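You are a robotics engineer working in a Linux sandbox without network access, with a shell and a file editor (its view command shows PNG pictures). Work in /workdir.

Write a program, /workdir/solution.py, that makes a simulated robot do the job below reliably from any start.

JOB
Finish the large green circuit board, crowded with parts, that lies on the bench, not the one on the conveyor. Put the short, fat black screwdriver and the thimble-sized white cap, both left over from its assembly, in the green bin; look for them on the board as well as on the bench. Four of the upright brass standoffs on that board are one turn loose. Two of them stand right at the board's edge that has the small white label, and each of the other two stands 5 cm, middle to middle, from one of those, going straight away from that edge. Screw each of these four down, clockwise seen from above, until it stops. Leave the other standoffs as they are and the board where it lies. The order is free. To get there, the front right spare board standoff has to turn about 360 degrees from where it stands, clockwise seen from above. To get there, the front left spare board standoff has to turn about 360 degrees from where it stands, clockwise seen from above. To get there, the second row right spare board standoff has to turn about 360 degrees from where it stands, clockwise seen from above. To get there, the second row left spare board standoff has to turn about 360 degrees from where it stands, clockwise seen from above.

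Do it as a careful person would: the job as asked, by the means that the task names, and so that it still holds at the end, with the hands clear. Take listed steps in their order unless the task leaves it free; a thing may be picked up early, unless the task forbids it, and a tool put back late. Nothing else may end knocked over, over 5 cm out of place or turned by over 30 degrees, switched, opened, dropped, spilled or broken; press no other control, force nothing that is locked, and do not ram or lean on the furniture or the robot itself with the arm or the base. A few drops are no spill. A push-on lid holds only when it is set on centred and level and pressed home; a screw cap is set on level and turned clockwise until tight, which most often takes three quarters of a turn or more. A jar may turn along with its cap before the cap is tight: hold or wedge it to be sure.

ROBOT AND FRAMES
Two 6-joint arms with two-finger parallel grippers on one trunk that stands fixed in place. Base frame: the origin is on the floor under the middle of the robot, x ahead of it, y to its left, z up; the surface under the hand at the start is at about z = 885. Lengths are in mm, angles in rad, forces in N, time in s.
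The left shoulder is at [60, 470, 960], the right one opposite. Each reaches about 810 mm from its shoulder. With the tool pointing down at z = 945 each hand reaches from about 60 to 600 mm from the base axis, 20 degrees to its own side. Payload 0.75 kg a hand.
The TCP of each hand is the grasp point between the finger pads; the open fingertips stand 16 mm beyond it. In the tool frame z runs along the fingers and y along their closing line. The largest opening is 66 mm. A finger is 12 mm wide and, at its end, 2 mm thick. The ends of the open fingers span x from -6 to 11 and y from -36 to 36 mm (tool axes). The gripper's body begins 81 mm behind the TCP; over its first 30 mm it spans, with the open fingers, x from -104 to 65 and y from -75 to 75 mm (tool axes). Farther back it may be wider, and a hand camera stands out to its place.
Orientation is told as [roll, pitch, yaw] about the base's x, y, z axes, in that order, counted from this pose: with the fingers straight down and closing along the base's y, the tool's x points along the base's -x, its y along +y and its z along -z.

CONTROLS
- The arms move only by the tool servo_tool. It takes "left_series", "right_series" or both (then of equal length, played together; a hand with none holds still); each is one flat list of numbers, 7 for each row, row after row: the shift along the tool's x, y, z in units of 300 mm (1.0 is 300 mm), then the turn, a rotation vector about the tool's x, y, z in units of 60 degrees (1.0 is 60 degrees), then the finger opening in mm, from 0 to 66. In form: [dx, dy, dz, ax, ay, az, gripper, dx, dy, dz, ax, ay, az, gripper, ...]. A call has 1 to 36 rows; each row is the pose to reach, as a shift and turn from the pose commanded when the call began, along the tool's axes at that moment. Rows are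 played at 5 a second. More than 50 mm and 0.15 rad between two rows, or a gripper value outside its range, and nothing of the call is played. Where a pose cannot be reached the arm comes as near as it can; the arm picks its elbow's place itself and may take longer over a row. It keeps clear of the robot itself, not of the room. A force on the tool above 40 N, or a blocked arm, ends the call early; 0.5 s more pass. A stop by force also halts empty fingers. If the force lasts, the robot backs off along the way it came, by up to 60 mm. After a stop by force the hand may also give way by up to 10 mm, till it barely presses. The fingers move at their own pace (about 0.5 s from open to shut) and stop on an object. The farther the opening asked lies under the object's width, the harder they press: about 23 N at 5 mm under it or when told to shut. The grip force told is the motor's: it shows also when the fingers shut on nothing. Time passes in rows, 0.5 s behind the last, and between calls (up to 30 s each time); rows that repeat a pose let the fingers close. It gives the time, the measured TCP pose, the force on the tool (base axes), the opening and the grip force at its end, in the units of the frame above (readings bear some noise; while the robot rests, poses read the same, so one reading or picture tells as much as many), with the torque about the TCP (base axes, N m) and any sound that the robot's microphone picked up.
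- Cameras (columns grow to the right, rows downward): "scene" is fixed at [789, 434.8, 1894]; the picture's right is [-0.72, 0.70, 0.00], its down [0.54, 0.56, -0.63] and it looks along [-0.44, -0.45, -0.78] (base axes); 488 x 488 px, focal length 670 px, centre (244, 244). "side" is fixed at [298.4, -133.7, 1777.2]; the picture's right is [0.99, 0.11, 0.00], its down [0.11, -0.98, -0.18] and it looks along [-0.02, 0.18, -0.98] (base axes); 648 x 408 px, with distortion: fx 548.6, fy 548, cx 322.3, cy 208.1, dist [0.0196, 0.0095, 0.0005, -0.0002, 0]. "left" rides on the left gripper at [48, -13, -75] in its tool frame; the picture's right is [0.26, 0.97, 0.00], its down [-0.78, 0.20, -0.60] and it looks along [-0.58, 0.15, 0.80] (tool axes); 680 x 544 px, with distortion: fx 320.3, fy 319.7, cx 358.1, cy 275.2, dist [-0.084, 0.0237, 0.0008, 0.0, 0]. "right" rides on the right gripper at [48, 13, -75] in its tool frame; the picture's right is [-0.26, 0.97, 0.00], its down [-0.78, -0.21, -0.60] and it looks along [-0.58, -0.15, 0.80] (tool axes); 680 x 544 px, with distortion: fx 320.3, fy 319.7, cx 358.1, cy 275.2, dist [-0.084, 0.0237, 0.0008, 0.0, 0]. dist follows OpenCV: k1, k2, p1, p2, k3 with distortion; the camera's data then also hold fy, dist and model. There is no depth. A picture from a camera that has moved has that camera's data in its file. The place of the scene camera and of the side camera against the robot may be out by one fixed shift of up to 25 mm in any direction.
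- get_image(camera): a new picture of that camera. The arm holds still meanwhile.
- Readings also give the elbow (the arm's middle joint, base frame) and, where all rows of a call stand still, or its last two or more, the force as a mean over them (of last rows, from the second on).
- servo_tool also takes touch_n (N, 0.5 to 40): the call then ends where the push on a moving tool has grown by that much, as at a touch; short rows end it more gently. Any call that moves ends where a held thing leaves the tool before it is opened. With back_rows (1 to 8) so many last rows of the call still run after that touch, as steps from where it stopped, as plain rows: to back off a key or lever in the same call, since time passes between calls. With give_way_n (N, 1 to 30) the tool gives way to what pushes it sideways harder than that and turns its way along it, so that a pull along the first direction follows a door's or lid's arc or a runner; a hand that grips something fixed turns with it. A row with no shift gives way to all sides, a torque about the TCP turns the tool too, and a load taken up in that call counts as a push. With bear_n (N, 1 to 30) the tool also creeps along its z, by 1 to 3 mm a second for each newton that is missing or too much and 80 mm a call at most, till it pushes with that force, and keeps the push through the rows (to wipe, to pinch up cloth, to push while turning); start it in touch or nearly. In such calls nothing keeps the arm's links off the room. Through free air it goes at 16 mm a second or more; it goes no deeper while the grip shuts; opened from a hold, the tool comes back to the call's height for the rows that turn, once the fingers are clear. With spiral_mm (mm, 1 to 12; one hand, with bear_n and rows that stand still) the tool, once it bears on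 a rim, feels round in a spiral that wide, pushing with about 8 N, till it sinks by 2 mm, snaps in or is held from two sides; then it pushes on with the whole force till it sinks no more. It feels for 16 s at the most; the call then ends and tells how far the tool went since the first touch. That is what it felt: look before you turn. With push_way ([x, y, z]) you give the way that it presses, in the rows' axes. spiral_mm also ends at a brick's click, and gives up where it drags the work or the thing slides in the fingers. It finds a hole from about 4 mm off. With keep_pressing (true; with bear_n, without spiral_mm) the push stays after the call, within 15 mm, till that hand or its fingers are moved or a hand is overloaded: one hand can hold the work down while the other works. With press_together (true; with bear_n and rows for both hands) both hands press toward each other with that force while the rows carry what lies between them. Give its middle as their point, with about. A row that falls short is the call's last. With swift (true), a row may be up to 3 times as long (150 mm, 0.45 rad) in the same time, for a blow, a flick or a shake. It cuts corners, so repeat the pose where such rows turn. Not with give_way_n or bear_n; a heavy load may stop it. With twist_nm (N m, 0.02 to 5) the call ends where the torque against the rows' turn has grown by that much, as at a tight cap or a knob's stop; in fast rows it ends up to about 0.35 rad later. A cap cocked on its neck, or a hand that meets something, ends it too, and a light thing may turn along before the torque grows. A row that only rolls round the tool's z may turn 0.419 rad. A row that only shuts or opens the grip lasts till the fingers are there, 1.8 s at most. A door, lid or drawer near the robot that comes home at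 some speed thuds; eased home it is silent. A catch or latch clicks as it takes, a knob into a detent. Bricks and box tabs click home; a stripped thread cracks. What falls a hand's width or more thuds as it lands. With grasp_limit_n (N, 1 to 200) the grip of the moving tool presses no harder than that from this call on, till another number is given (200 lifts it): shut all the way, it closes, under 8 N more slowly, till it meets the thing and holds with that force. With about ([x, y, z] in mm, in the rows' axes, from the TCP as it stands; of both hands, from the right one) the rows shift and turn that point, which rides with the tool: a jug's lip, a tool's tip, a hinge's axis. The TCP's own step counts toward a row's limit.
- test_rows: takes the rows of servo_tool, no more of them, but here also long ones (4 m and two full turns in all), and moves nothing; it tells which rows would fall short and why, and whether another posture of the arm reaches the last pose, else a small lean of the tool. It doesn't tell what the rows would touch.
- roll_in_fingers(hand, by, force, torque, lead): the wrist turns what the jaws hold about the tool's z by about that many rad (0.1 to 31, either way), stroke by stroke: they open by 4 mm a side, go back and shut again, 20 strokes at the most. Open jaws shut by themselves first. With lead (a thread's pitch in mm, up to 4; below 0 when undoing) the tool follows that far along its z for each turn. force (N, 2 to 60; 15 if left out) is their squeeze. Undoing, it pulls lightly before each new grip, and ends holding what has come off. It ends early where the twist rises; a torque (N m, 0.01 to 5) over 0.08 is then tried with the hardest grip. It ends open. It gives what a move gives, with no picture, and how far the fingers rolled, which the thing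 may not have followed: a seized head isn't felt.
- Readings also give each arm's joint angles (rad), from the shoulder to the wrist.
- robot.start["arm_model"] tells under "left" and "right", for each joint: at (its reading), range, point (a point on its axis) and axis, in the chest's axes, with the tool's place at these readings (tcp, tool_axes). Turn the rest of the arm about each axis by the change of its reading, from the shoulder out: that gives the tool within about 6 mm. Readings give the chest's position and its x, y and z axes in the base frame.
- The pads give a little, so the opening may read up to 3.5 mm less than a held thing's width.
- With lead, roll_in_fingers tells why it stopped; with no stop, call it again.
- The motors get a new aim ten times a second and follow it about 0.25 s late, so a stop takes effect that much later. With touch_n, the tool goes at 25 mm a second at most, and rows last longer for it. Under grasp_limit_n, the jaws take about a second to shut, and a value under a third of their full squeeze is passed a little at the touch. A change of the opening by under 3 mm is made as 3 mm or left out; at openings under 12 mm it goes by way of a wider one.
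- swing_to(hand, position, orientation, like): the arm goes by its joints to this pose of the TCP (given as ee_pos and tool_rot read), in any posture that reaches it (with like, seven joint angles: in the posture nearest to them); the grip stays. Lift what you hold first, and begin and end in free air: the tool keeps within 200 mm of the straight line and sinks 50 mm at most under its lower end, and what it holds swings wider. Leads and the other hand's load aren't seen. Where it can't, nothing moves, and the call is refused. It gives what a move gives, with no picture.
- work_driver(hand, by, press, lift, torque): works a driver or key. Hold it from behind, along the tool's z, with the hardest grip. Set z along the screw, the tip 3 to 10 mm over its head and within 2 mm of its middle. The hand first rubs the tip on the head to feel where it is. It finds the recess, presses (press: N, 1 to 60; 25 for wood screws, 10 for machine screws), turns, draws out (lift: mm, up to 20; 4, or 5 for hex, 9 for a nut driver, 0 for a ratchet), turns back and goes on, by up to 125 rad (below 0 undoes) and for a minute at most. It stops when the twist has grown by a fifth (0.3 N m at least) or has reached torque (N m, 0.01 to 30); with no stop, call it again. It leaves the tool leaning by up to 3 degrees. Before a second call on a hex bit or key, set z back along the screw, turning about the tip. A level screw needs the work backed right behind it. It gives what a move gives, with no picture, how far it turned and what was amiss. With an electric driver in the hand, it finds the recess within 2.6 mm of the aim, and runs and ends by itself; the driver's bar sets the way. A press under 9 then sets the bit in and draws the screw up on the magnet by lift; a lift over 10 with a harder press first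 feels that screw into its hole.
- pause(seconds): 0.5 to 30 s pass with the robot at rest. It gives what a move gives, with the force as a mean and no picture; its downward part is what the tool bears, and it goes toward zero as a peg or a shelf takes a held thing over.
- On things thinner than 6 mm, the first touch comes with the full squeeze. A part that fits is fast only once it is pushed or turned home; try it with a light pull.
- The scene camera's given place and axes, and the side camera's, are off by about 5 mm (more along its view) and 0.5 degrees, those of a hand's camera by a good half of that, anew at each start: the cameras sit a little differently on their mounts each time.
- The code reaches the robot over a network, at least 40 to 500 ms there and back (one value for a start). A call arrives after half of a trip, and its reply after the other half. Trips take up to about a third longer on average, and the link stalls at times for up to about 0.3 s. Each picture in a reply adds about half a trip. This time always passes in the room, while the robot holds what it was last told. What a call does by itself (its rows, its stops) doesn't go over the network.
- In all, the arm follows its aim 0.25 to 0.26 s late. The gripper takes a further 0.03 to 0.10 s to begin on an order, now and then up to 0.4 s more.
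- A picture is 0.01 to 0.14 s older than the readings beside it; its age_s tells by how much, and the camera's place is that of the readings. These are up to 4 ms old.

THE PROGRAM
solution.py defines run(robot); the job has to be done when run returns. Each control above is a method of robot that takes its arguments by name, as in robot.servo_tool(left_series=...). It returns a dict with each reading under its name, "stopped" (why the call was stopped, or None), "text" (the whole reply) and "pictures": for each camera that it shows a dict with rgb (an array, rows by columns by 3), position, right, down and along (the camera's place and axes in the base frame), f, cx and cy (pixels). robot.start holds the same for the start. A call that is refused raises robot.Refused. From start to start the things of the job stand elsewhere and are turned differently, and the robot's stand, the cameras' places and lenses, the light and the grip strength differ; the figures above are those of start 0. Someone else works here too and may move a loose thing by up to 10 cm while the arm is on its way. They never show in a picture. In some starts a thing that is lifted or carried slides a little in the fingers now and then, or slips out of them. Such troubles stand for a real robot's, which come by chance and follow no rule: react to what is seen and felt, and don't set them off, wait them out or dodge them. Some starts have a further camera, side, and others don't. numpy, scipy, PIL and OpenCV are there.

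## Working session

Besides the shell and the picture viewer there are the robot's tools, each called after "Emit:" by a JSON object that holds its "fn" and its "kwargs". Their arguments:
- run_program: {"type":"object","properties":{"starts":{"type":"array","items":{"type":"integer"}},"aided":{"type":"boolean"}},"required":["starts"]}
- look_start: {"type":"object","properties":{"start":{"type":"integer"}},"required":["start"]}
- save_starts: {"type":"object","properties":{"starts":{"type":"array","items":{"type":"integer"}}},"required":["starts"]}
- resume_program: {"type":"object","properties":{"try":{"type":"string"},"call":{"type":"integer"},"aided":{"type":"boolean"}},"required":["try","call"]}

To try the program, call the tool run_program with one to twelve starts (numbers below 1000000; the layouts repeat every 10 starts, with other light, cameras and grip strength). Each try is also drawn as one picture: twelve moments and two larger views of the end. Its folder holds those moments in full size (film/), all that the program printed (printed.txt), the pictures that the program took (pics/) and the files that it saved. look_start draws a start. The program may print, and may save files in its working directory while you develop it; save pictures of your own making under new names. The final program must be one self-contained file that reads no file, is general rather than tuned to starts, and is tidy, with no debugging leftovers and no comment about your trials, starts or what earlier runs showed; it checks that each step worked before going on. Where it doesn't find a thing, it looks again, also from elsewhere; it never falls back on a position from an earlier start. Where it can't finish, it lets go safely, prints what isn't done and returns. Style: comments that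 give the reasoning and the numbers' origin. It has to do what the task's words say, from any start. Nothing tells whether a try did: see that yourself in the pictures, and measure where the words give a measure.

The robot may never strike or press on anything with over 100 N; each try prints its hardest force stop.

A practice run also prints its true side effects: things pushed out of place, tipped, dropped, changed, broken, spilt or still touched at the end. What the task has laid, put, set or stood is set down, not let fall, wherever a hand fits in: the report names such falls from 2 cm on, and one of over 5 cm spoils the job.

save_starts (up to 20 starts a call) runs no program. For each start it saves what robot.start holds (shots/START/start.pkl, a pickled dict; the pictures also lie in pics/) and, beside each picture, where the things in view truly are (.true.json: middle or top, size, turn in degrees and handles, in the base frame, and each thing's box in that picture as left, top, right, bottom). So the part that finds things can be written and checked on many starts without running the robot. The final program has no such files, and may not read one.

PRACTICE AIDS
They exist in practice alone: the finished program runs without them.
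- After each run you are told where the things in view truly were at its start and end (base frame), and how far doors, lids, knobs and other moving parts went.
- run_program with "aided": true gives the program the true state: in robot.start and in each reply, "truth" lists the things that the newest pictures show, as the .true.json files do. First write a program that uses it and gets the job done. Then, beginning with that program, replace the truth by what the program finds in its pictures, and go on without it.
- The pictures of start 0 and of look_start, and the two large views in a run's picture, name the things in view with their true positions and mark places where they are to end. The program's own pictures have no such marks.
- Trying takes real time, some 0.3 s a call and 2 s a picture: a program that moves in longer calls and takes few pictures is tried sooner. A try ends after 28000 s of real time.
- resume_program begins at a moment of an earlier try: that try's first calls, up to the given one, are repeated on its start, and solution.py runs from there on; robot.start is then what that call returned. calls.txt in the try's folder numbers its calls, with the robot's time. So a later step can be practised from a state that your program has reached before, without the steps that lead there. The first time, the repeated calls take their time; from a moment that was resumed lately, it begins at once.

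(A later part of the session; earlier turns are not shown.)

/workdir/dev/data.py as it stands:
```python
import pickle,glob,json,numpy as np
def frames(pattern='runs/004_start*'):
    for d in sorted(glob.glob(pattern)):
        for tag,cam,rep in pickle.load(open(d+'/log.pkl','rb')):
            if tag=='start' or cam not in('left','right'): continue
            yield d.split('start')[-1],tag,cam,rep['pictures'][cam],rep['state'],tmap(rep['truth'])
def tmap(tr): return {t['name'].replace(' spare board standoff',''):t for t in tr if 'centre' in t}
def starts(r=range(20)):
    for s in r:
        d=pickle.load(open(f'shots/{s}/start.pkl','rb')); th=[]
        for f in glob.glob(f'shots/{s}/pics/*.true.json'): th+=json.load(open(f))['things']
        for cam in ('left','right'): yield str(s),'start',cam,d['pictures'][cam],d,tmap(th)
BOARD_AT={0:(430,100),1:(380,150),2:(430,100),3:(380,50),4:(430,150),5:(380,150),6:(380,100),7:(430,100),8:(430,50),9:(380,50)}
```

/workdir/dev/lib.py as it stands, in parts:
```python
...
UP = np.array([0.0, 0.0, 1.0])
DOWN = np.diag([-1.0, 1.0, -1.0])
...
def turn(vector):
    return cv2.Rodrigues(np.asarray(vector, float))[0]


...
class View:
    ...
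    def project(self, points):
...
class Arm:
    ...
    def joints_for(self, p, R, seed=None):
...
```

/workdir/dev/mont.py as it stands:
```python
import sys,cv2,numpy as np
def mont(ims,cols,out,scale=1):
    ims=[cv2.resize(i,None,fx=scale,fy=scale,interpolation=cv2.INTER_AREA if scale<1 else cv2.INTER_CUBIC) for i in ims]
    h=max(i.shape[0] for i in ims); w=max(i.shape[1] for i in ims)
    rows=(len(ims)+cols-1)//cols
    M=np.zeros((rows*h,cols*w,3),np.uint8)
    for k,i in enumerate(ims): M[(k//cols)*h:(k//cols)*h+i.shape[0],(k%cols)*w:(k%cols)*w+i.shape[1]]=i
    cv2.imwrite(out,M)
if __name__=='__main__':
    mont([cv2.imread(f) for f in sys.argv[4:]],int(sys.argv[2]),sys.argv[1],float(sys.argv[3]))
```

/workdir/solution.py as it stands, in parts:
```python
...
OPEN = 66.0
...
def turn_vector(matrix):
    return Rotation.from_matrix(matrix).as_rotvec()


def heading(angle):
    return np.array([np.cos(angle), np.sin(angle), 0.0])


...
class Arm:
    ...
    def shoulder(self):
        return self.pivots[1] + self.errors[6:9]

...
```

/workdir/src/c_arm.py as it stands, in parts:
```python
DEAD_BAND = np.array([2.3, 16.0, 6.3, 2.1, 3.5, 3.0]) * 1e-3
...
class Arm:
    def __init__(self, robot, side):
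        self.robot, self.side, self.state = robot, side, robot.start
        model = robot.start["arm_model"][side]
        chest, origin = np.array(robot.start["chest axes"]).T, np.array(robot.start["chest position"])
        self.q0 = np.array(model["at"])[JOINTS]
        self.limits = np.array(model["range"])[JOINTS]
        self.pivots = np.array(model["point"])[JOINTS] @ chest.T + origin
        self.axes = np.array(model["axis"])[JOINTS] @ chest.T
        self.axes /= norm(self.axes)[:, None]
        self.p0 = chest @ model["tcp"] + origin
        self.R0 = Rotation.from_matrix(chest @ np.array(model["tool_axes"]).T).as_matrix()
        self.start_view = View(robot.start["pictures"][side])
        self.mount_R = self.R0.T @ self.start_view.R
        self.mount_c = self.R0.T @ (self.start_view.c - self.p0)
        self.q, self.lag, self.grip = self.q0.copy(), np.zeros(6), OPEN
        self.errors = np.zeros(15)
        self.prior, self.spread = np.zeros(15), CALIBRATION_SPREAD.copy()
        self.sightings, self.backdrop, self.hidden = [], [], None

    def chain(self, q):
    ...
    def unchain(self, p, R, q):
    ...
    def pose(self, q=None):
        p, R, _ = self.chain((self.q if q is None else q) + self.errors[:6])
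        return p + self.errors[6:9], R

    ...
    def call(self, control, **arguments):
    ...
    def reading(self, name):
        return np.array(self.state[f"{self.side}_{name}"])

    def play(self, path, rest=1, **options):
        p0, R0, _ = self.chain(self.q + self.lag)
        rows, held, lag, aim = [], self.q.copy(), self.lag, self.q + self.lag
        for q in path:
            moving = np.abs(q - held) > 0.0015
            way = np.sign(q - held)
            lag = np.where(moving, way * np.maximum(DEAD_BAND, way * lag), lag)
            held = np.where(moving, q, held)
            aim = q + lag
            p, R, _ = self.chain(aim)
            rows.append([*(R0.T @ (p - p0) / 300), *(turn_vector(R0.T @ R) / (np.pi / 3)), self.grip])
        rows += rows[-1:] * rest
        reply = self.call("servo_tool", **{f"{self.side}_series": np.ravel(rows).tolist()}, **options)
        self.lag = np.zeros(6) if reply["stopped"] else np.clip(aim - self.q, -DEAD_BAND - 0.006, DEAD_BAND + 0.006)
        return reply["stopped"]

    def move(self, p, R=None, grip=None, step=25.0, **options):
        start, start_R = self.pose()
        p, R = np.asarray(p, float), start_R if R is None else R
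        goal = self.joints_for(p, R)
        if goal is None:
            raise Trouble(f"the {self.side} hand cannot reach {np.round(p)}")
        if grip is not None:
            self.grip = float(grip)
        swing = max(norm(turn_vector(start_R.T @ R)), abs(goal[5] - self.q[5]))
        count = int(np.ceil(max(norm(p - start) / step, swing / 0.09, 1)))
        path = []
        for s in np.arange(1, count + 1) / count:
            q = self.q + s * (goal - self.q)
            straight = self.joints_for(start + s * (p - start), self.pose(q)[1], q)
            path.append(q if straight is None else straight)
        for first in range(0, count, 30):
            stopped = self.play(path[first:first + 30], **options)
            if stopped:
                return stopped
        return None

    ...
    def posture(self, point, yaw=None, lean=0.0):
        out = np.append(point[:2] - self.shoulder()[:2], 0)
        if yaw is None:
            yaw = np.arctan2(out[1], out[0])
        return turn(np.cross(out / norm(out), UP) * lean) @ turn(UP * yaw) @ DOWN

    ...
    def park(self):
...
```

View /workdir/v/m.png

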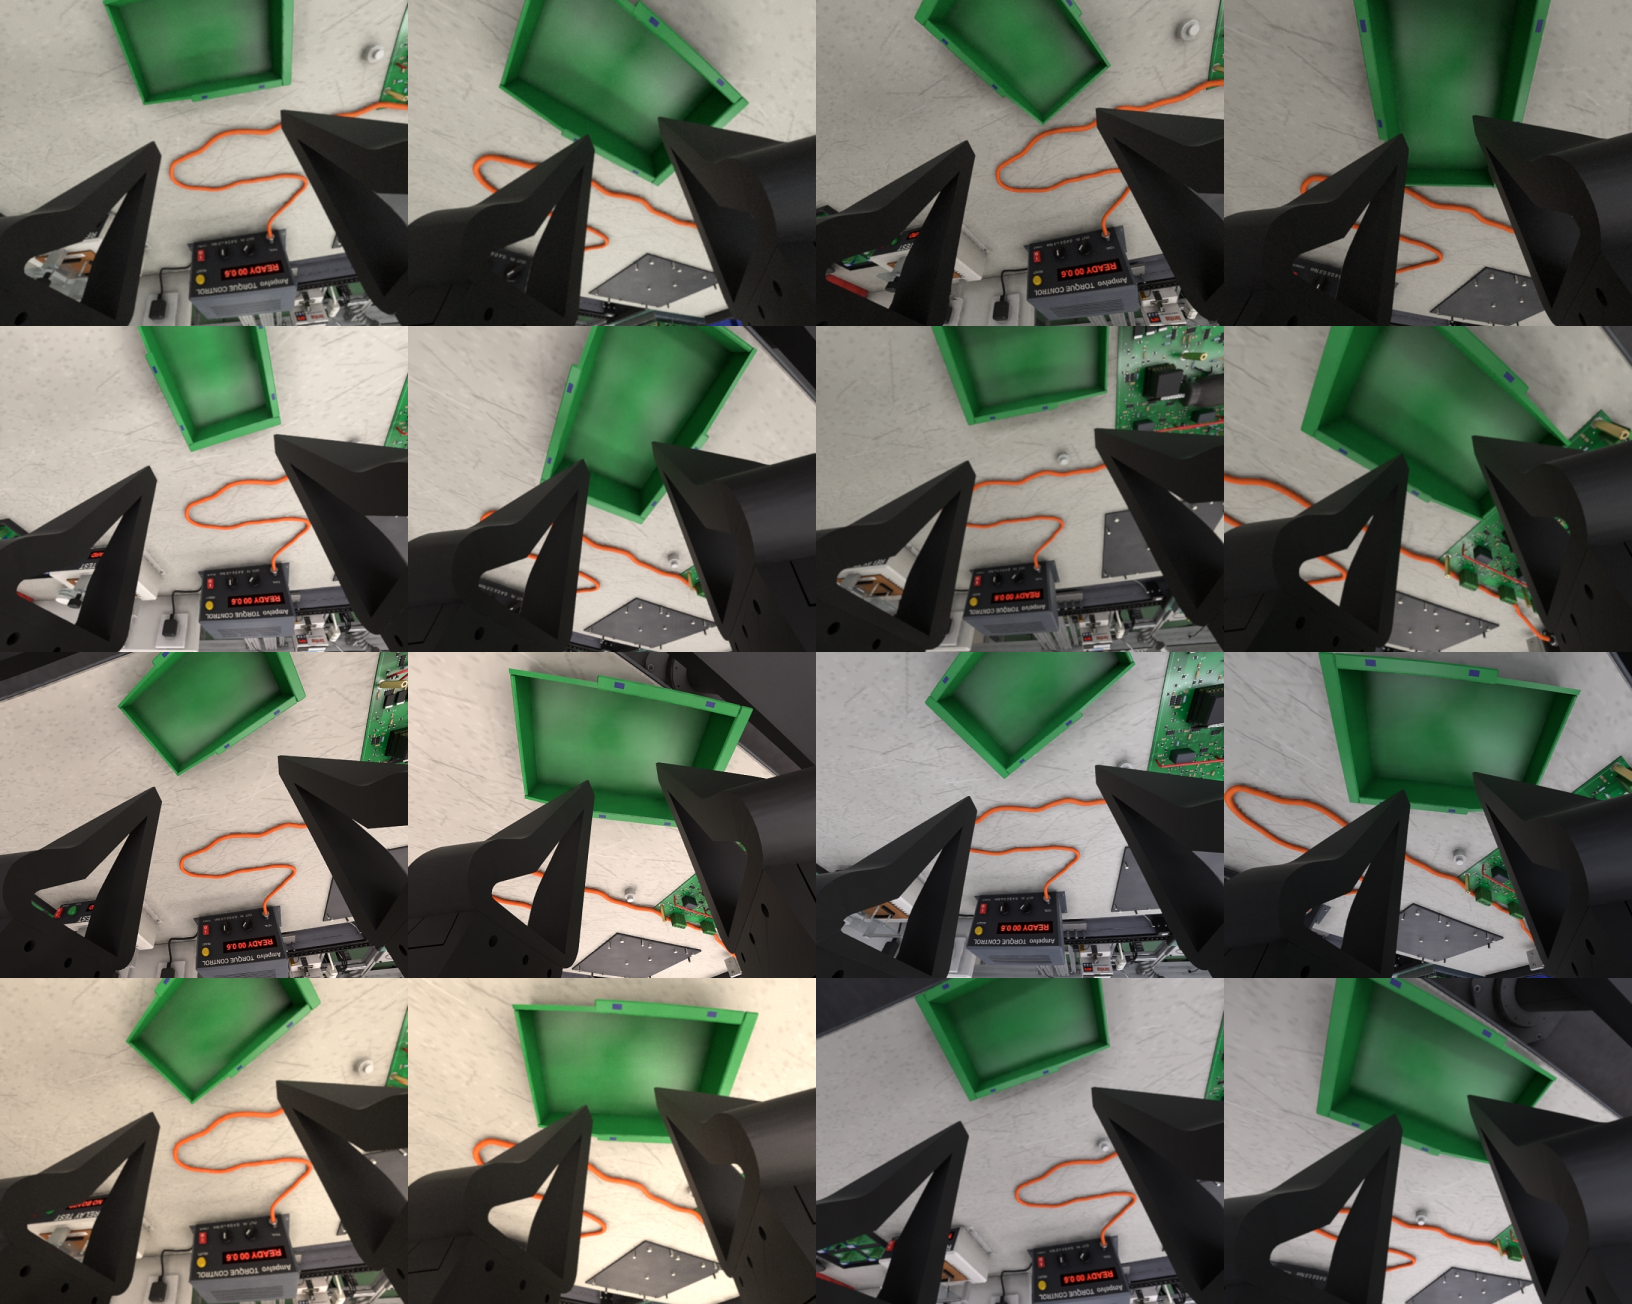

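```bash
cd /workdir && cat > dev/t12.py <<'E'
import sys; sys.path.insert(0,'dev')
from data import *; from mont import mont; from lib import *
ims=[]
for tg in ('sd_hi','sd_lo','board'):
  for s,tag,cam,p,st,T in list(frames()):
    if tag==tg and cam=='left' and 'stubby screwdriver' in T and s in('1','2','14','16'):
        v=View(p); px=v.project(np.array(T['stubby screwdriver']['centre'])).astype(int)
        im=np.pad(np.clip(v.image*220,0,255).astype(np.uint8),((200,200),(200,200),(0,0)))
        ims.append(im[px[1]+200-100:px[1]+200+100,px[0]+200-130:px[0]+200+130,::-1].copy())
mont(ims,4,'v/m.png',1.55)
E
python dev/t12.py
```

```text
(no output)
```

View /workdir/v/m.png

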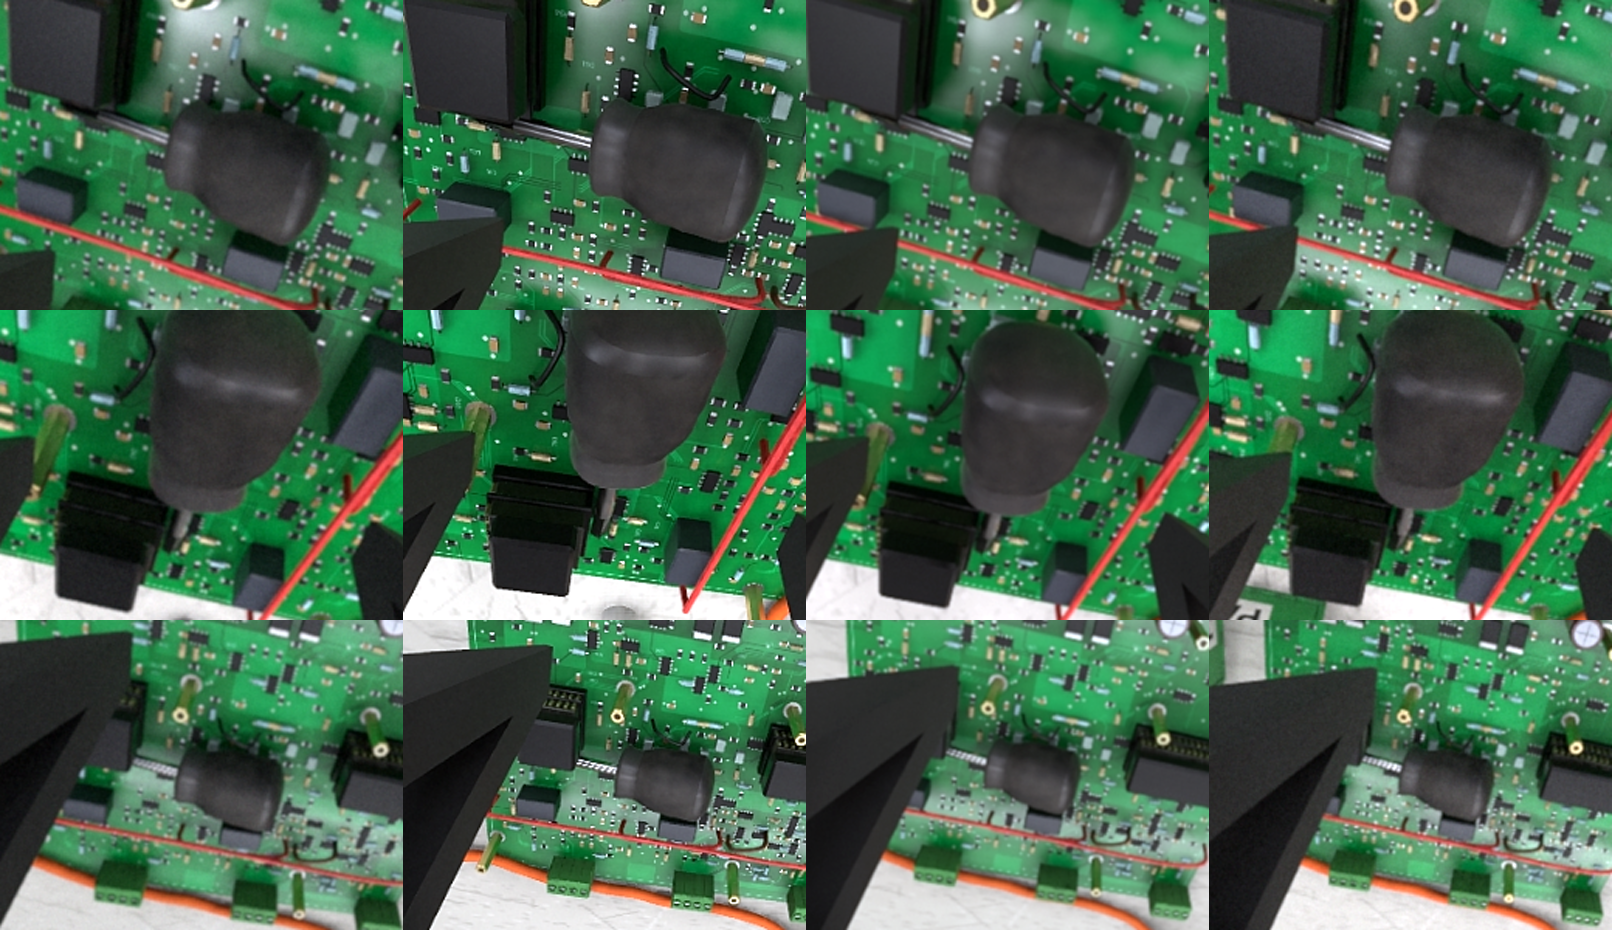

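```bash
cd /workdir && cat dev/t10.py | head -40; python - <<'E'
import sys; sys.path.insert(0,'dev')
from lib import *; import pickle
V=pickle.load(open('dev/views.pkl','rb')); print(type(V),len(V),type(V[0]), V[0][:2] if isinstance(V[0],tuple) else '')
H=pickle.load(open('dev/height.pkl','rb')); print(type(H),[getattr(h,'shape',None) for h in H])
E
```

```text
import sys; sys.path.insert(0,'dev')
from lib import *
from data import *
from mont import mont
V=[]
for s,tag,cam,pic,st,tr in list(frames()):
    if tag not in('survey','board','s2l','sfl','s2r','sd_hi','park'): continue
    v=View(pic); m=recognise_board(v)
    if not m: continue
    b=Place(BOARD_AT[int(s)%10]); align(v,standoff_tops(b)[m[1]],m[2],.1,40); v.c=v.c-[*b.xy,0]; v.rgb=None; v.tag=(s,tag,cam); V.append(v)
print(len(V)); pickle.dump(V,open('dev/views.pkl','wb'))
Z=np.arange(886,922,1.); C=[]; col=[]
for z in Z:
    G=grid([0,0],135,.5,z); S=[]; 
    for v in V:
        im=sample(v.image,v.project(G)); im=np.sqrt(np.maximum(im,0)); S.append(im)
    S=np.array(S); ok=(S.sum(3)>0)
    S[~ok]=np.nan; d=np.sort(S,0); n=ok.sum(0); med=np.take_along_axis(d,(n//2)[None,...,None].repeat(3,3),0)[0]
    e=np.minimum(np.abs(S-med).sum(3),.5); C.append(cv2.GaussianBlur(np.nan_to_num(np.nanmean(e,0),nan=1).astype(np.float32),(0,0),3)); col.append(np.nan_to_num(med))
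k=np.argmin(C,0); H=Z[k]; O=np.take_along_axis(np.array(col),k[None,...,None],0)[0]**2
pickle.dump((H,O),open('dev/height.pkl','wb'))
a=(O[...,::-1]*200).clip(0,255).astype(np.uint8); h=cv2.applyColorMap(((H-886)*7).astype(np.uint8),cv2.COLORMAP_TURBO)
ims=[cv2.resize(i,None,fx=1.7,fy=1.7) for i in (a,h)]
for im in ims:
    for t in range(-120,121,20):
        p=int((t+135)*2*1.7); cv2.putText(im,str(t),(p-10,12),0,.4,(0,0,0)); cv2.putText(im,str(t),(0,p+4),0,.4,(0,0,0)); cv2.line(im,(p,14),(p,22),(0,0,0)); cv2.line(im,(30,p),(38,p),(0,0,0))
mont(ims,2,'v/a.png')
for n,(x,y) in dict(block=(-118,-85),block2=(-118,75),cap=(-115,27),cap2=(-107,-45),cap3=(-68,37),wire=(-74,-95),wire2=(-76,55),sd=(30,0),relay=(15,-75),conn=(18,60),grey=(60,5)).items():
    i,j=int((x+135)*2),int((y+135)*2); print(n,np.percentile(H[i-3:i+4,j-3:j+4],[25,50,75]))
<class 'list'> 39 <class 'lib.View'> 
<class 'tuple'> [(541, 541), (541, 541, 3)]
```

```bash
cd /workdir && cat > dev/t14.py <<'E'
import sys; sys.path.insert(0,'dev')
from lib import *; import pickle; from mont import mont
H,O=pickle.load(open('dev/height.pkl','rb'))
a=(O[...,::-1]*260).clip(0,255).astype(np.uint8); h=cv2.applyColorMap(((H-886)*7).astype(np.uint8),cv2.COLORMAP_TURBO)
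ims=[]
for im in (a,h):
    im=cv2.resize(im[int((-35+135)*2):int((95+135)*2)],None,fx=2.6,fy=2.6)
    for t in range(-130,131,10):
        p=int((t+135)*2*2.6); cv2.putText(im,str(t),(p-10,12),0,.4,(255,255,255)); cv2.line(im,(p,14),(p,22),(255,255,255))
    for t in range(-30,91,10):
        p=int((t+35)*2*2.6); cv2.putText(im,str(t),(0,p+4),0,.4,(0,0,0)); cv2.line(im,(30,p),(38,p),(0,0,0))
    ims.append(im)
mont(ims,1,'v/a.png')
E
python dev/t14.py
```

```text
(no output)
```

View /workdir/v/a.png

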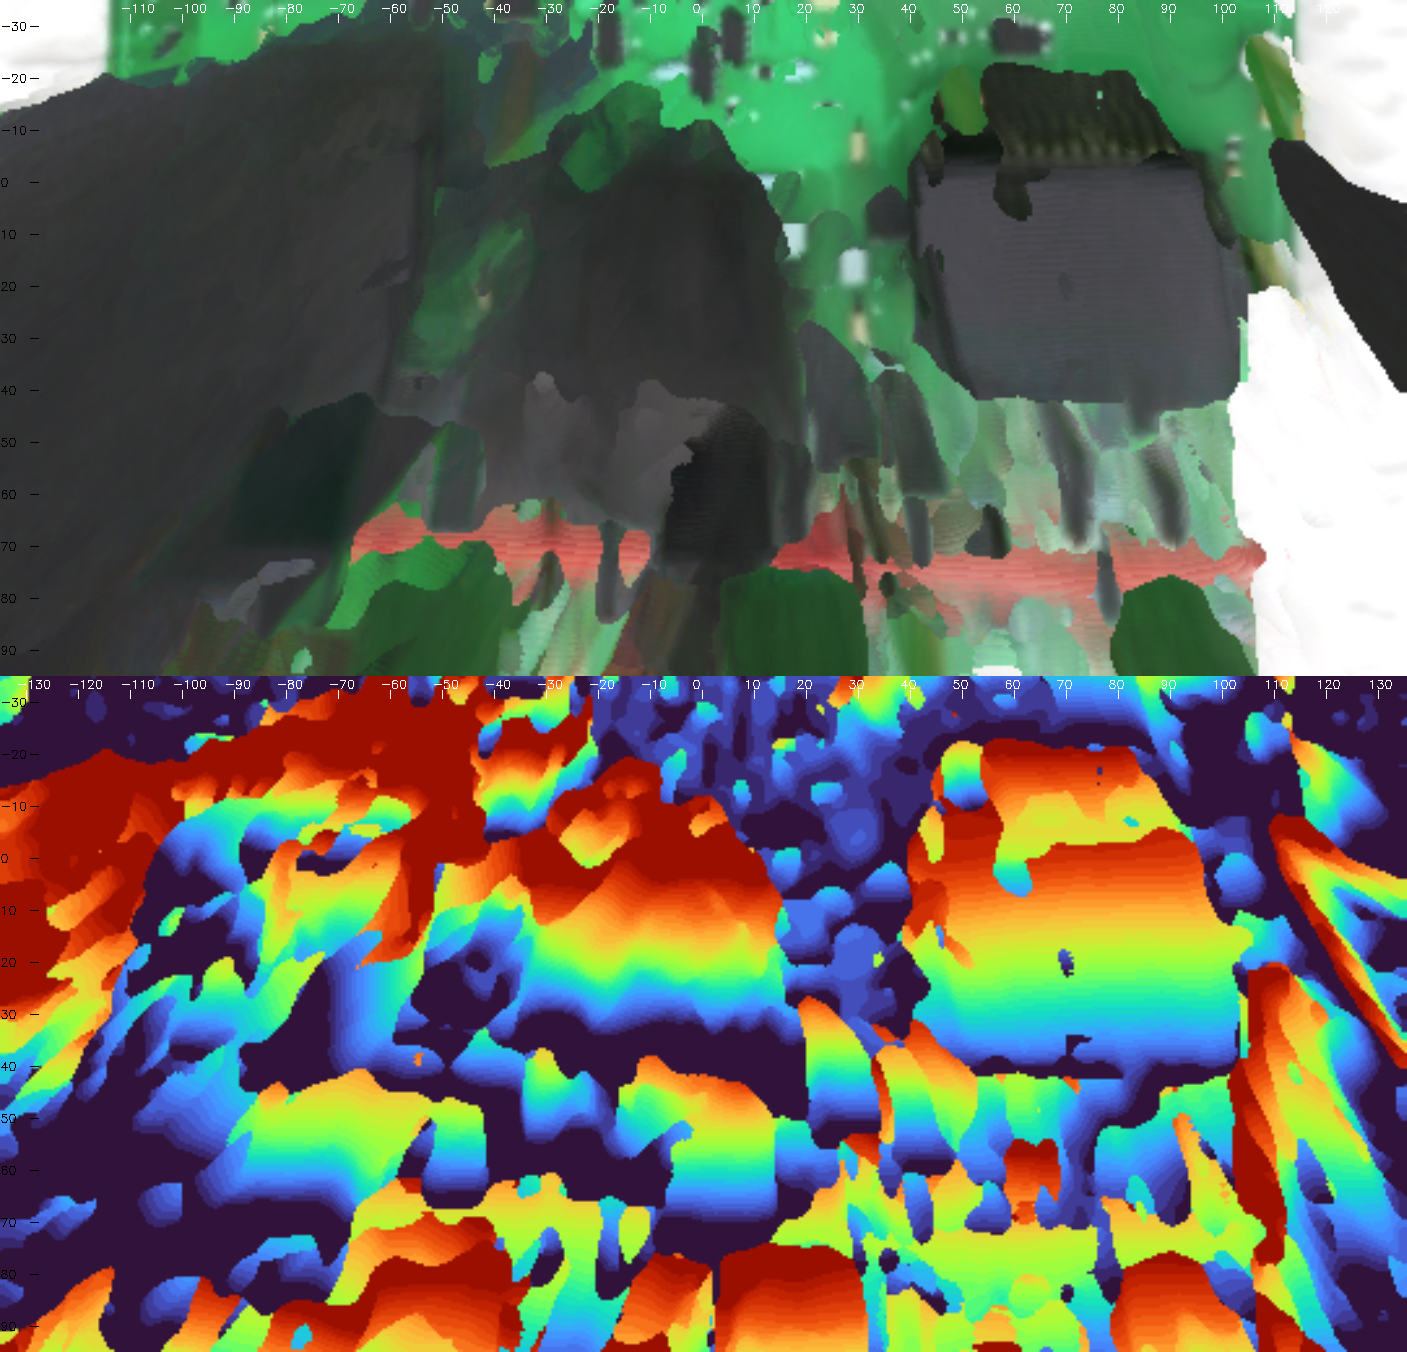

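```bash
cd /workdir && cat > dev/t15.py <<'E'
import sys,time; sys.path.insert(0,'dev')
from lib import *; import pickle
class Rb: start=pickle.load(open('shots/0/start.pkl','rb'))
L,Rr=Arm(Rb,'left'),Arm(Rb,'right')
print(L.limits)
def R_of(yaw,lean): return turn(UP*yaw)@turn([0,-lean,0])@DOWN
def need(arm,p,yaw,lim):
    for lean in range(0,60,2):
        q=arm.joints_for(np.array(p,float),R_of(yaw,np.radians(lean)))
        if q is not None and q[2]>lim: return lean
for z in (908,955):
  for lim in (.55,.7,.85):
    print(z,lim,[(d,need(Rr,[60+d*.707,-470+d*.707,z],np.pi/4,lim)) for d in range(550,721,20)])
t=time.time()
for p in ((410,46),(460,46),(410,96),(460,96),(410,146),(460,146)):
    print(p,[ (need(Rr,[*p,z],np.pi/2,.7),need(L,[*p,z],-np.pi/2,.7)) for z in (912,955)])
t=time.time(); [Rr.joints_for(np.array([400,-100,920.]),R_of(a,.2)) for a in np.linspace(0,3,50)]; print((time.time()-t)/50)
t=time.time(); [Rr.joints_for(np.array([600,100,920.]),R_of(a,.2)) for a in np.linspace(0,3,50)]; print((time.time()-t)/50)
print(L.pivots,L.axes,L.p0)
E
python dev/t15.py
```

```text
[[-3.05433  3.05433]
 [-1.81514  1.22173]
 [ 0.03491  3.10669]
 [-3.05433  3.05433]
 [-1.8326   2.19911]
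 [-3.05433  3.05433]]
908 0.55 [(550, 0), (570, 0), (590, 4), (610, 10), (630, 16), (650, 22), (670, 26), (690, 32), (710, 40)]
908 0.7 [(550, 0), (570, 2), (590, 8), (610, 12), (630, 18), (650, 24), (670, 30), (690, 36), (710, 42)]
908 0.85 [(550, 0), (570, 6), (590, 12), (610, 16), (630, 22), (650, 28), (670, 34), (690, 40), (710, 46)]
955 0.55 [(550, 0), (570, 2), (590, 8), (610, 14), (630, 20), (650, 24), (670, 30), (690, 36), (710, 42)]
955 0.7 [(550, 0), (570, 6), (590, 12), (610, 16), (630, 22), (650, 28), (670, 34), (690, 40), (710, 46)]
955 0.85 [(550, 4), (570, 10), (590, 16), (610, 20), (630, 26), (650, 32), (670, 38), (690, 44), (710, 50)]
(410, 46) [(20, 0), (24, 0)]
(460, 46) [(32, 8), (36, 12)]
(410, 96) [(34, 0), (38, 0)]
(460, 96) [(48, 0), (52, 0)]
(410, 146) [(50, 0), (54, 0)]
(460, 146) [(None, 0), (None, 0)]
0.0009786558151245117
0.006763534545898437
[[  59.994    469.988    911.9    ]
 [  59.994    469.988    959.9    ]
 [ 128.07066  353.27438 1234.3    ]
 [ 221.7386   192.95564 1308.6    ]
 [ 268.52258  112.84628 1345.8    ]
 [ 267.92276  113.7464  1241.1    ]] [[ 0.00000000e+00  0.00000000e+00 -1.00000000e+00]
 [ 8.63622114e-01  5.04139707e-01  0.00000000e+00]
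 [ 8.63622114e-01  5.04139707e-01  0.00000000e+00]
 [-4.68054957e-01  8.01719807e-01 -3.71712132e-01]
 [ 8.63690994e-01  5.04021534e-01 -3.99995440e-04]
 [ 5.79844745e-03 -9.00154415e-03  9.99942673e-01]] [ 267.42294  114.6465  1146.1    ]
```

```bash
cd /workdir && python - <<'E'
import re
s=open('src/c_arm.py').read()
s=s.replace("self.q, self.lag, self.grip = self.q0.copy(), np.zeros(6), OPEN","self.q, self.aim, self.grip = self.q0.copy(), self.q0.copy(), OPEN")
a=s.index("    def play("); b=s.index("    def move(")
s=s[:a]+'''    def command(self, aims, **options):
        p0, R0, _ = self.chain(self.aim)
        rows = []
        for aim in aims:
            p, R, _ = self.chain(aim)
            rows += [*(R0.T @ (p - p0) / 300), *(turn_vector(R0.T @ R) / (np.pi / 3)), self.grip]
        reply = self.call("servo_tool", **{f"{self.side}_series": [round(float(x), 7) for x in rows]}, **options)
        self.aim = self.q.copy() if reply["stopped"] else aims[-1]
        return reply["stopped"]

    def play(self, path, **options):
        lead, held, aims = np.clip(self.aim - self.q, -1.5 * DEAD_BAND, 1.5 * DEAD_BAND), self.q, []
        for q in path:
            moving, way = np.abs(q - held) > 0.001, np.sign(q - held)
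            lead = np.where(moving & (way * lead < 0.6 * DEAD_BAND), way * DEAD_BAND, lead)
            held = np.where(moving, q, held)
            aims.append(q + lead)
        return self.command(aims + aims[-1:], **options)

    def relax(self):
        return self.command([self.q.copy()])

    def fingers(self, width, **options):
        self.grip = float(width)
        self.command([self.aim] * 2, **options)
        return float(self.reading("grip_width"))

    def roll(self, angle):
        count = int(np.ceil(abs(angle) / 0.14))
        return self.command([self.aim + np.eye(6)[5] * angle * (i + 1) / count for i in range(count)])

'''+s[b:]
open('src/c_arm.py','w').write(s)
E
cat > dev/e6.py <<'E'
def run(robot):
    L,Rr=Arm(robot,'left'),Arm(robot,'right')
    for arm,pts in ((L,([300,150,990],[400,60,990])),(Rr,([300,-200,990],[400,-40,990]))):
      for anchor in (0,1):
        if anchor:
            p=np.array([250,300*np.sign(pts[0][1]),1080.]); 
            rep=arm.call('swing_to',hand=arm.side,position=p.tolist(),orientation=[0,0,0]); arm.aim=arm.unchain(p,DOWN,arm.q); print('swing',rep['text'][:200],1000*(arm.aim-arm.q))
        for p in pts:
            p=np.array(p,float); R=arm.posture(p)
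            arm.move(p+[0,0,45],R)
            for h in (20,10,4,0,0,0):
                arm.move(p+[0,0,h],R,step=8); print(arm.side,anchor,h,'err',arm.pose()[0]-p-[0,0,h],'lag',1000*(arm.aim-arm.q),'F',arm.reading('wrist_force'))
            a=arm.pose()[0]; arm.relax(); print('  relax',arm.pose()[0]-a,'F',arm.reading('wrist_force'))
            arm.call('pause',seconds=20); print('  20s',arm.pose()[0]-a,'F',arm.reading('wrist_force'))
            for i in range(4): arm.roll(-1); arm.roll(1)
            print('  rolls',arm.pose()[0]-a,'F',arm.reading('wrist_force'),flush=True)
      arm.park()
E
cat src/*.py dev/common.py dev/e6.py > solution.py
```

```text
(no output)
```

Emit:
{"fn": "run_program", "kwargs": {"starts": [0], "aided": true}}

```text
start 0: the program crashed; ended at 255 s after 88 calls; force stops 0; side effects: none; picture: runs/007_start0/film.png
truly, at the start (base frame, mm): stubby screwdriver middle [460.0, 70.0, 903.0], turned -90.0 degrees; green pass bin top [353.0, -125.0, 888.0], turned 13.0 degrees; front right spare board standoff middle [311.0, -8.0, 903.0], turned to 1080.0 degrees (shut 0.0, open 1440.0); front left spare board standoff middle [314.0, 147.0, 903.0], turned to 1080.0 degrees (shut 0.0, open 1440.0); second row right spare board standoff middle [364.0, -6.0, 903.0], turned to 1080.0 degrees (shut 0.0, open 1440.0); second row left spare board standoff middle [364.0, 152.0, 903.0], turned to 1080.0 degrees (shut 0.0, open 1440.0); white dust cap middle [493.0, -75.0, 894.0], turned 72.0 degrees; green pass bin middle [354.0, -125.0, 907.0], turned 13.0 degrees; second row middle spare board standoff middle [341.0, 64.0, 902.0], turned to 1440.0 degrees (shut 0.0, open 1440.0); third row left spare board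 standoff middle [414.0, 150.0, 902.0], turned to 1440.0 degrees (shut 0.0, open 1440.0); third row right spare board standoff middle [418.0, 64.0, 902.0], turned to 1440.0 degrees (shut 0.0, open 1440.0); left edge near spare board standoff middle [406.0, 208.0, 902.0], turned to 1440.0 degrees (shut 0.0, open 1440.0); spare circuit board middle [430.0, 100.0, 902.0], turned -90.0 degrees; left edge far spare board standoff middle [447.0, 208.0, 902.0], turned to 1440.0 degrees (shut 0.0, open 1440.0); rear right spare board standoff middle [532.0, -8.0, 902.0], turned to 1440.0 degrees (shut 0.0, open 1440.0); rear left spare board standoff middle [529.0, 143.0, 902.0], turned to 1440.0 degrees (shut 0.0, open 1440.0)
truly, at the end (base frame, mm): stubby screwdriver middle [460.0, 70.0, 903.0], turned -90.0 degrees; green pass bin top [353.0, -125.0, 888.0], turned 13.0 degrees; front right spare board standoff middle [311.0, -8.0, 903.0], turned to 1080.0 degrees (shut 0.0, open 1440.0); front left spare board standoff middle [314.0, 147.0, 903.0], turned to 1080.0 degrees (shut 0.0, open 1440.0); second row right spare board standoff middle [364.0, -6.0, 903.0], turned to 1080.0 degrees (shut 0.0, open 1440.0); second row left spare board standoff middle [364.0, 152.0, 903.0], turned to 1080.0 degrees (shut 0.0, open 1440.0); white dust cap middle [493.0, -75.0, 894.0], turned 72.0 degrees; green pass bin middle [354.0, -125.0, 907.0], turned 13.0 degrees; left edge near spare board standoff middle [406.0, 208.0, 902.0], turned to 1440.0 degrees (shut 0.0, open 1440.0); left edge far spare board standoff middle [447.0, 208.0, 902.0], turned to 1440.0 degrees (shut 0.0, open 1440.0); second row middle spare board standoff middle [341.0, 64.0, 902.0], turned to 1440.0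 degrees (shut 0.0, open 1440.0); third row left spare board standoff middle [414.0, 150.0, 902.0], turned to 1440.0 degrees (shut 0.0, open 1440.0); third row right spare board standoff middle [418.0, 64.0, 902.0], turned to 1440.0 degrees (shut 0.0, open 1440.0); rear right spare board standoff middle [532.0, -8.0, 902.0], turned to 1440.0 degrees (shut 0.0, open 1440.0); spare circuit board middle [430.0, 100.0, 902.0], turned -90.0 degrees; orange driver cord middle [608.0, -89.0, 892.0]
truly, parts that move: front right spare board standoff turns from 0 (shut) to 1440 (open) degrees: 1080 at the start, 1080 to 1080 on the way, 1080 at the end; front left spare board standoff turns from 0 (shut) to 1440 (open) degrees: 1080 at the start, 1080 to 1080 on the way, 1080 at the end; second row right spare board standoff turns from 0 (shut) to 1440 (open) degrees: 1080 at the start, 1080 to 1080 on the way, 1080 at the end; second row left spare board standoff turns from 0 (shut) to 1440 (open) degrees: 1080 at the start, 1080 to 1080 on the way, 1080 at the end; second row middle spare board standoff turns from 0 (shut) to 1440 (open) degrees: 1440 at the start, 1440 to 1440 on the way, 1440 at the end; third row left spare board standoff turns from 0 (shut) to 1440 (open) degrees: 1440 at the start, 1440 to 1440 on the way, 1440 at the end; third row right spare board standoff turns from 0 (shut) to 1440 (open) degrees: 1440 at the start, 1440 to 1440 on the way, 1440 at the end; left edge near spare board standoff turns from 0 (shut) to 1440 (open) degrees: 1440 at the start, 1440 to 1440 on the way, 1440 at the end
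 4.13  -4.96   3.35] F [  8.7 -10.9   4. ]
left 1 4 err [-0.8  1.3 -2.9] lag [ -2.95 -26.67   0.06   5.17  -5.05   2.08] F [  8.  -11.1   3.7]
left 1 0 err [-1.   1.7 -2.4] lag [ -3.39 -25.02  -0.5    5.18  -6.24  -4.1 ] F [ 6.4 -9.7  3.5]
left 1 0 err [-0.7  1.3 -2.2] lag [ -3.84 -25.22 -12.14   5.18  -5.19  -5.2 ] F [-0.2 -0.8 -2.7]
left 1 0 err [-0.   0.5 -0.7] lag [ -3.7  -24.44 -11.23   5.19  -4.97  -5.4 ] F [-4.   3.8 -5.2]
  relax [ 0.1 -0.3 -1.1] F [0.2 1.  2.8]
  20s [-0.8  0.6 -4.5] F [-1.9  2.1  0.8]
  rolls [-1.1  1.3 -5.4] F [-2.   4.4 -0.7]
left 1 20 err [ -0.    0.3 -18.5] lag [ -2.38 -49.3    3.58   0.23  -9.48   6.74] F [ 21.  -25.7   7.8]
left 1 10 err [  0.5   0.7 -14.5] lag [  2.72 -48.93   2.11   0.99  -7.12   6.95] F [ 20.  -24.2   7.2]
left 1 4 err [ -0.1   0.8 -14.7] lag [  3.13 -44.75  -6.04   3.16  -1.15   6.61] F [ 20.4 -23.5   6. ]
left 1 0 err [ -1.    0.7 -15.5] lag [  1.77 -46.94  -4.84   5.17  -2.41   4.92] F [ 15.  -17.    2.7]
left 1 0 err [ -0.8   0.3 -12.6] lag [ -3.81 -45.08  -9.53   5.05   1.26   0.77] F [-3.   3.4 -8.1]
left 1 0 err [ -0.   -0.3 -11.9] lag [ -4.54 -44.13 -13.41   5.1   -1.42  -5.31] F [-1.6  0.7 -6.5]
  relax [ 0.3  0.1 -3.1] F [ 0.1 -0.4  4.6]
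  20s [-0.4  0.7 -7.6] F [-4.7  5.1  0.2]
  rolls [ -0.3   0.8 -11.7] F [ 3.6 -5.1  2.5]
right 0 20 err [-0.5 -0.6 -1.7] lag [-1.11 18.88 -1.21 -3.05  3.13 -1.47] F [0.3 2.8 6.3]
right 0 10 err [-0.2 -0.1 -2.2] lag [-0.23 14.92  3.69 -5.09 -1.92  3.5 ] F [2.2 3.  6.8]
right 0 4 err [-0.3 -0.2 -1. ] lag [ 0.62 12.77  5.52 -5.2  -4.58  4.02] F [1.4 2.8 8.4]
right 0 0 err [-0.  -0.3  0.6] lag [ 2.28 13.93  6.15 -5.2  -6.36  5.36] F [2.2 0.8 7.3]
right 0 0 err [-0.1 -0.  -0.3] lag [ 3.17 12.65  6.7  -5.2  -6.53  5.09] F [0.2 1.2 6.8]
right 0 0 err [-0.4 -0.6 -1. ] lag [  4.56 -15.74   2.96  -5.2   -3.76   5.58] F [11.7 11.4  3.5]
  relax [-0.4  0.3 -0. ] F [-0.7  0.7 -1. ]
  20s [-0.1 -0.2  0.4] F [-0.2 -0.1 -0.6]
  rolls [0.3 0.1 0.4] F [2.1 0.9 1. ]
Traceback (most recent call last):
  File "solution.py", line 426, in run
    arm.move(p+[0,0,45],R)
    ~~~~~~~~^^^^^^^^^^^^^^
  File "solution.py", line 308, in move
    raise Trouble(f"the {self.side} hand cannot reach {np.round(p)}")
<run_path>.Trouble: the right hand cannot reach [ 400.  -40. 1035.]
```

```bash
cd /workdir && head -24 runs/007_start0/printed.txt; grep -n "swing" -A1 runs/007_start0/calls.txt | head
```

```text
left 0 20 err [ 0.3  0.8 -2.2] lag [  6.07   7.94   9.71  -6.97 -11.87   2.17] F [ 1.7 -2.   6.2]
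left 0 10 err [-0.7  1.1 -3.1] lag [  2.2  -18.02   1.68  -0.11  -2.46   2.16] F [ 10.4 -12.6   3.1]
left 0 4 err [-0.9  0.7 -1.6] lag [-2.05 15.37  1.72  0.07 -2.25  3.5 ] F [ 0.4 -1.3  7.1]
left 0 0 err [-0.1  0.8 -2.1] lag [-0.05 11.75  4.07 -4.14 -3.4   3.62] F [ 1.  -2.4  6.3]
left 0 0 err [ 0.5  0.7 -1.8] lag [  4.35 -18.26  -9.35  -3.14  -1.1    5.41] F [ 2.7 -1.3 -5.9]
left 0 0 err [ 0.6  0.4 -0.6] lag [  5.25 -17.48 -12.45  -3.15   7.82   6.04] F [ 0.6 -0.2 -7.4]
  relax [ 0.  -0.5  0.2] F [ 4.6 -8.5  5.6]
  20s [ 0.  -0.   0.3] F [-0.5  0.6  0. ]
  rolls [-0.1  0.1  0. ] F [ 0.6 -0.2  0.1]
left 0 20 err [ 1.1  0.6 -8.4] lag [  0.22 -35.68  13.37  -5.18 -11.89  -2.8 ] F [ 20.4 -26.2   8.9]
left 0 10 err [ 0.7  0.8 -4.5] lag [  5.01 -30.07   5.17  -5.14  -3.91   0.17] F [ 20.3 -24.5   7.7]
left 0 4 err [ 1.2  0.3 -4. ] lag [  6.28 -32.69   7.29  -5.14  -4.35   6.14] F [ 20.4 -25.1   7.8]
left 0 0 err [ 0.7  0.8 -4.1] lag [  6.16 -30.97   5.98  -5.13  -5.07   7.55] F [ 20.1 -22.6   6.5]
left 0 0 err [ 1.3 -0.2 -2. ] lag [  5.83 -30.86  -0.75  -5.15  -5.77   7.22] F [-2.3  3.3 -7.4]
left 0 0 err [ 0.8 -0.8 -1.5] lag [  2.9  -29.65  11.38  -1.14  -4.67   5.73] F [ 11.3 -13.5   0.8]
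  relax [-0.9 -0.2  1.3] F [-14.3  16.3  -8.2]
  20s [0.4 0.2 0.4] F [-3.3  3.  -0.9]
  rolls [ 0.3 -0.  -2.4] F [-6.7  7.  -3.9]
swing time_s: 101.1
left_ee_pos: [251.4, 298.1, 1075.5]
left_tool_rot: [0.018, 0.017, -0.009]
left_wrist_force: [6.3, -7.9, 7.3]
left_torque: [0.36, 0.24, 0.0]
left_grip_width: 66.0
35:35 101.1 s swing_to
36-36 104.2 s servo_tool
```

```bash
cd /workdir && cat > dev/e7.py <<'E'
def run(robot):
    L,Rr=Arm(robot,'left'),Arm(robot,'right'); log=[]; rng=np.random.default_rng(0)
    for arm,s in ((L,1),(Rr,-1)):
        p=np.array([250,330*s,1080.]); arm.call('swing_to',hand=arm.side,position=p.tolist(),orientation=[0,0,0]); arm.aim=arm.unchain(p,DOWN,arm.q)
    for arm,s in ((L,1),(Rr,-1)):
        for r,lean in ((330,0),(410,0),(480,0),(530,0),(590,.35),(660,.65)):
            c=arm.shoulder()+r*heading(-s*.9); c[2]=985; R=arm.posture(c,None,lean)
            try:
              arm.move(c+[0,0,10],R)
              for i in range(22):
                q0=arm.q.copy(); p=c+rng.uniform(-1,1,3)*[12,12,14]
                st=arm.move(p,turn(rng.uniform(-.03,.03,3))@R,step=8)
                log.append((arm.side,r,q0,arm.q.copy(),arm.aim.copy(),arm.pose()[0],arm.reading('wrist_force'),st))
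            except Trouble as e: print(e)
        arm.park()
    pickle.dump(log,open('lag.pkl','wb'))
E
cat src/*.py dev/common.py dev/e7.py > solution.py
```

```text
(no output)
```

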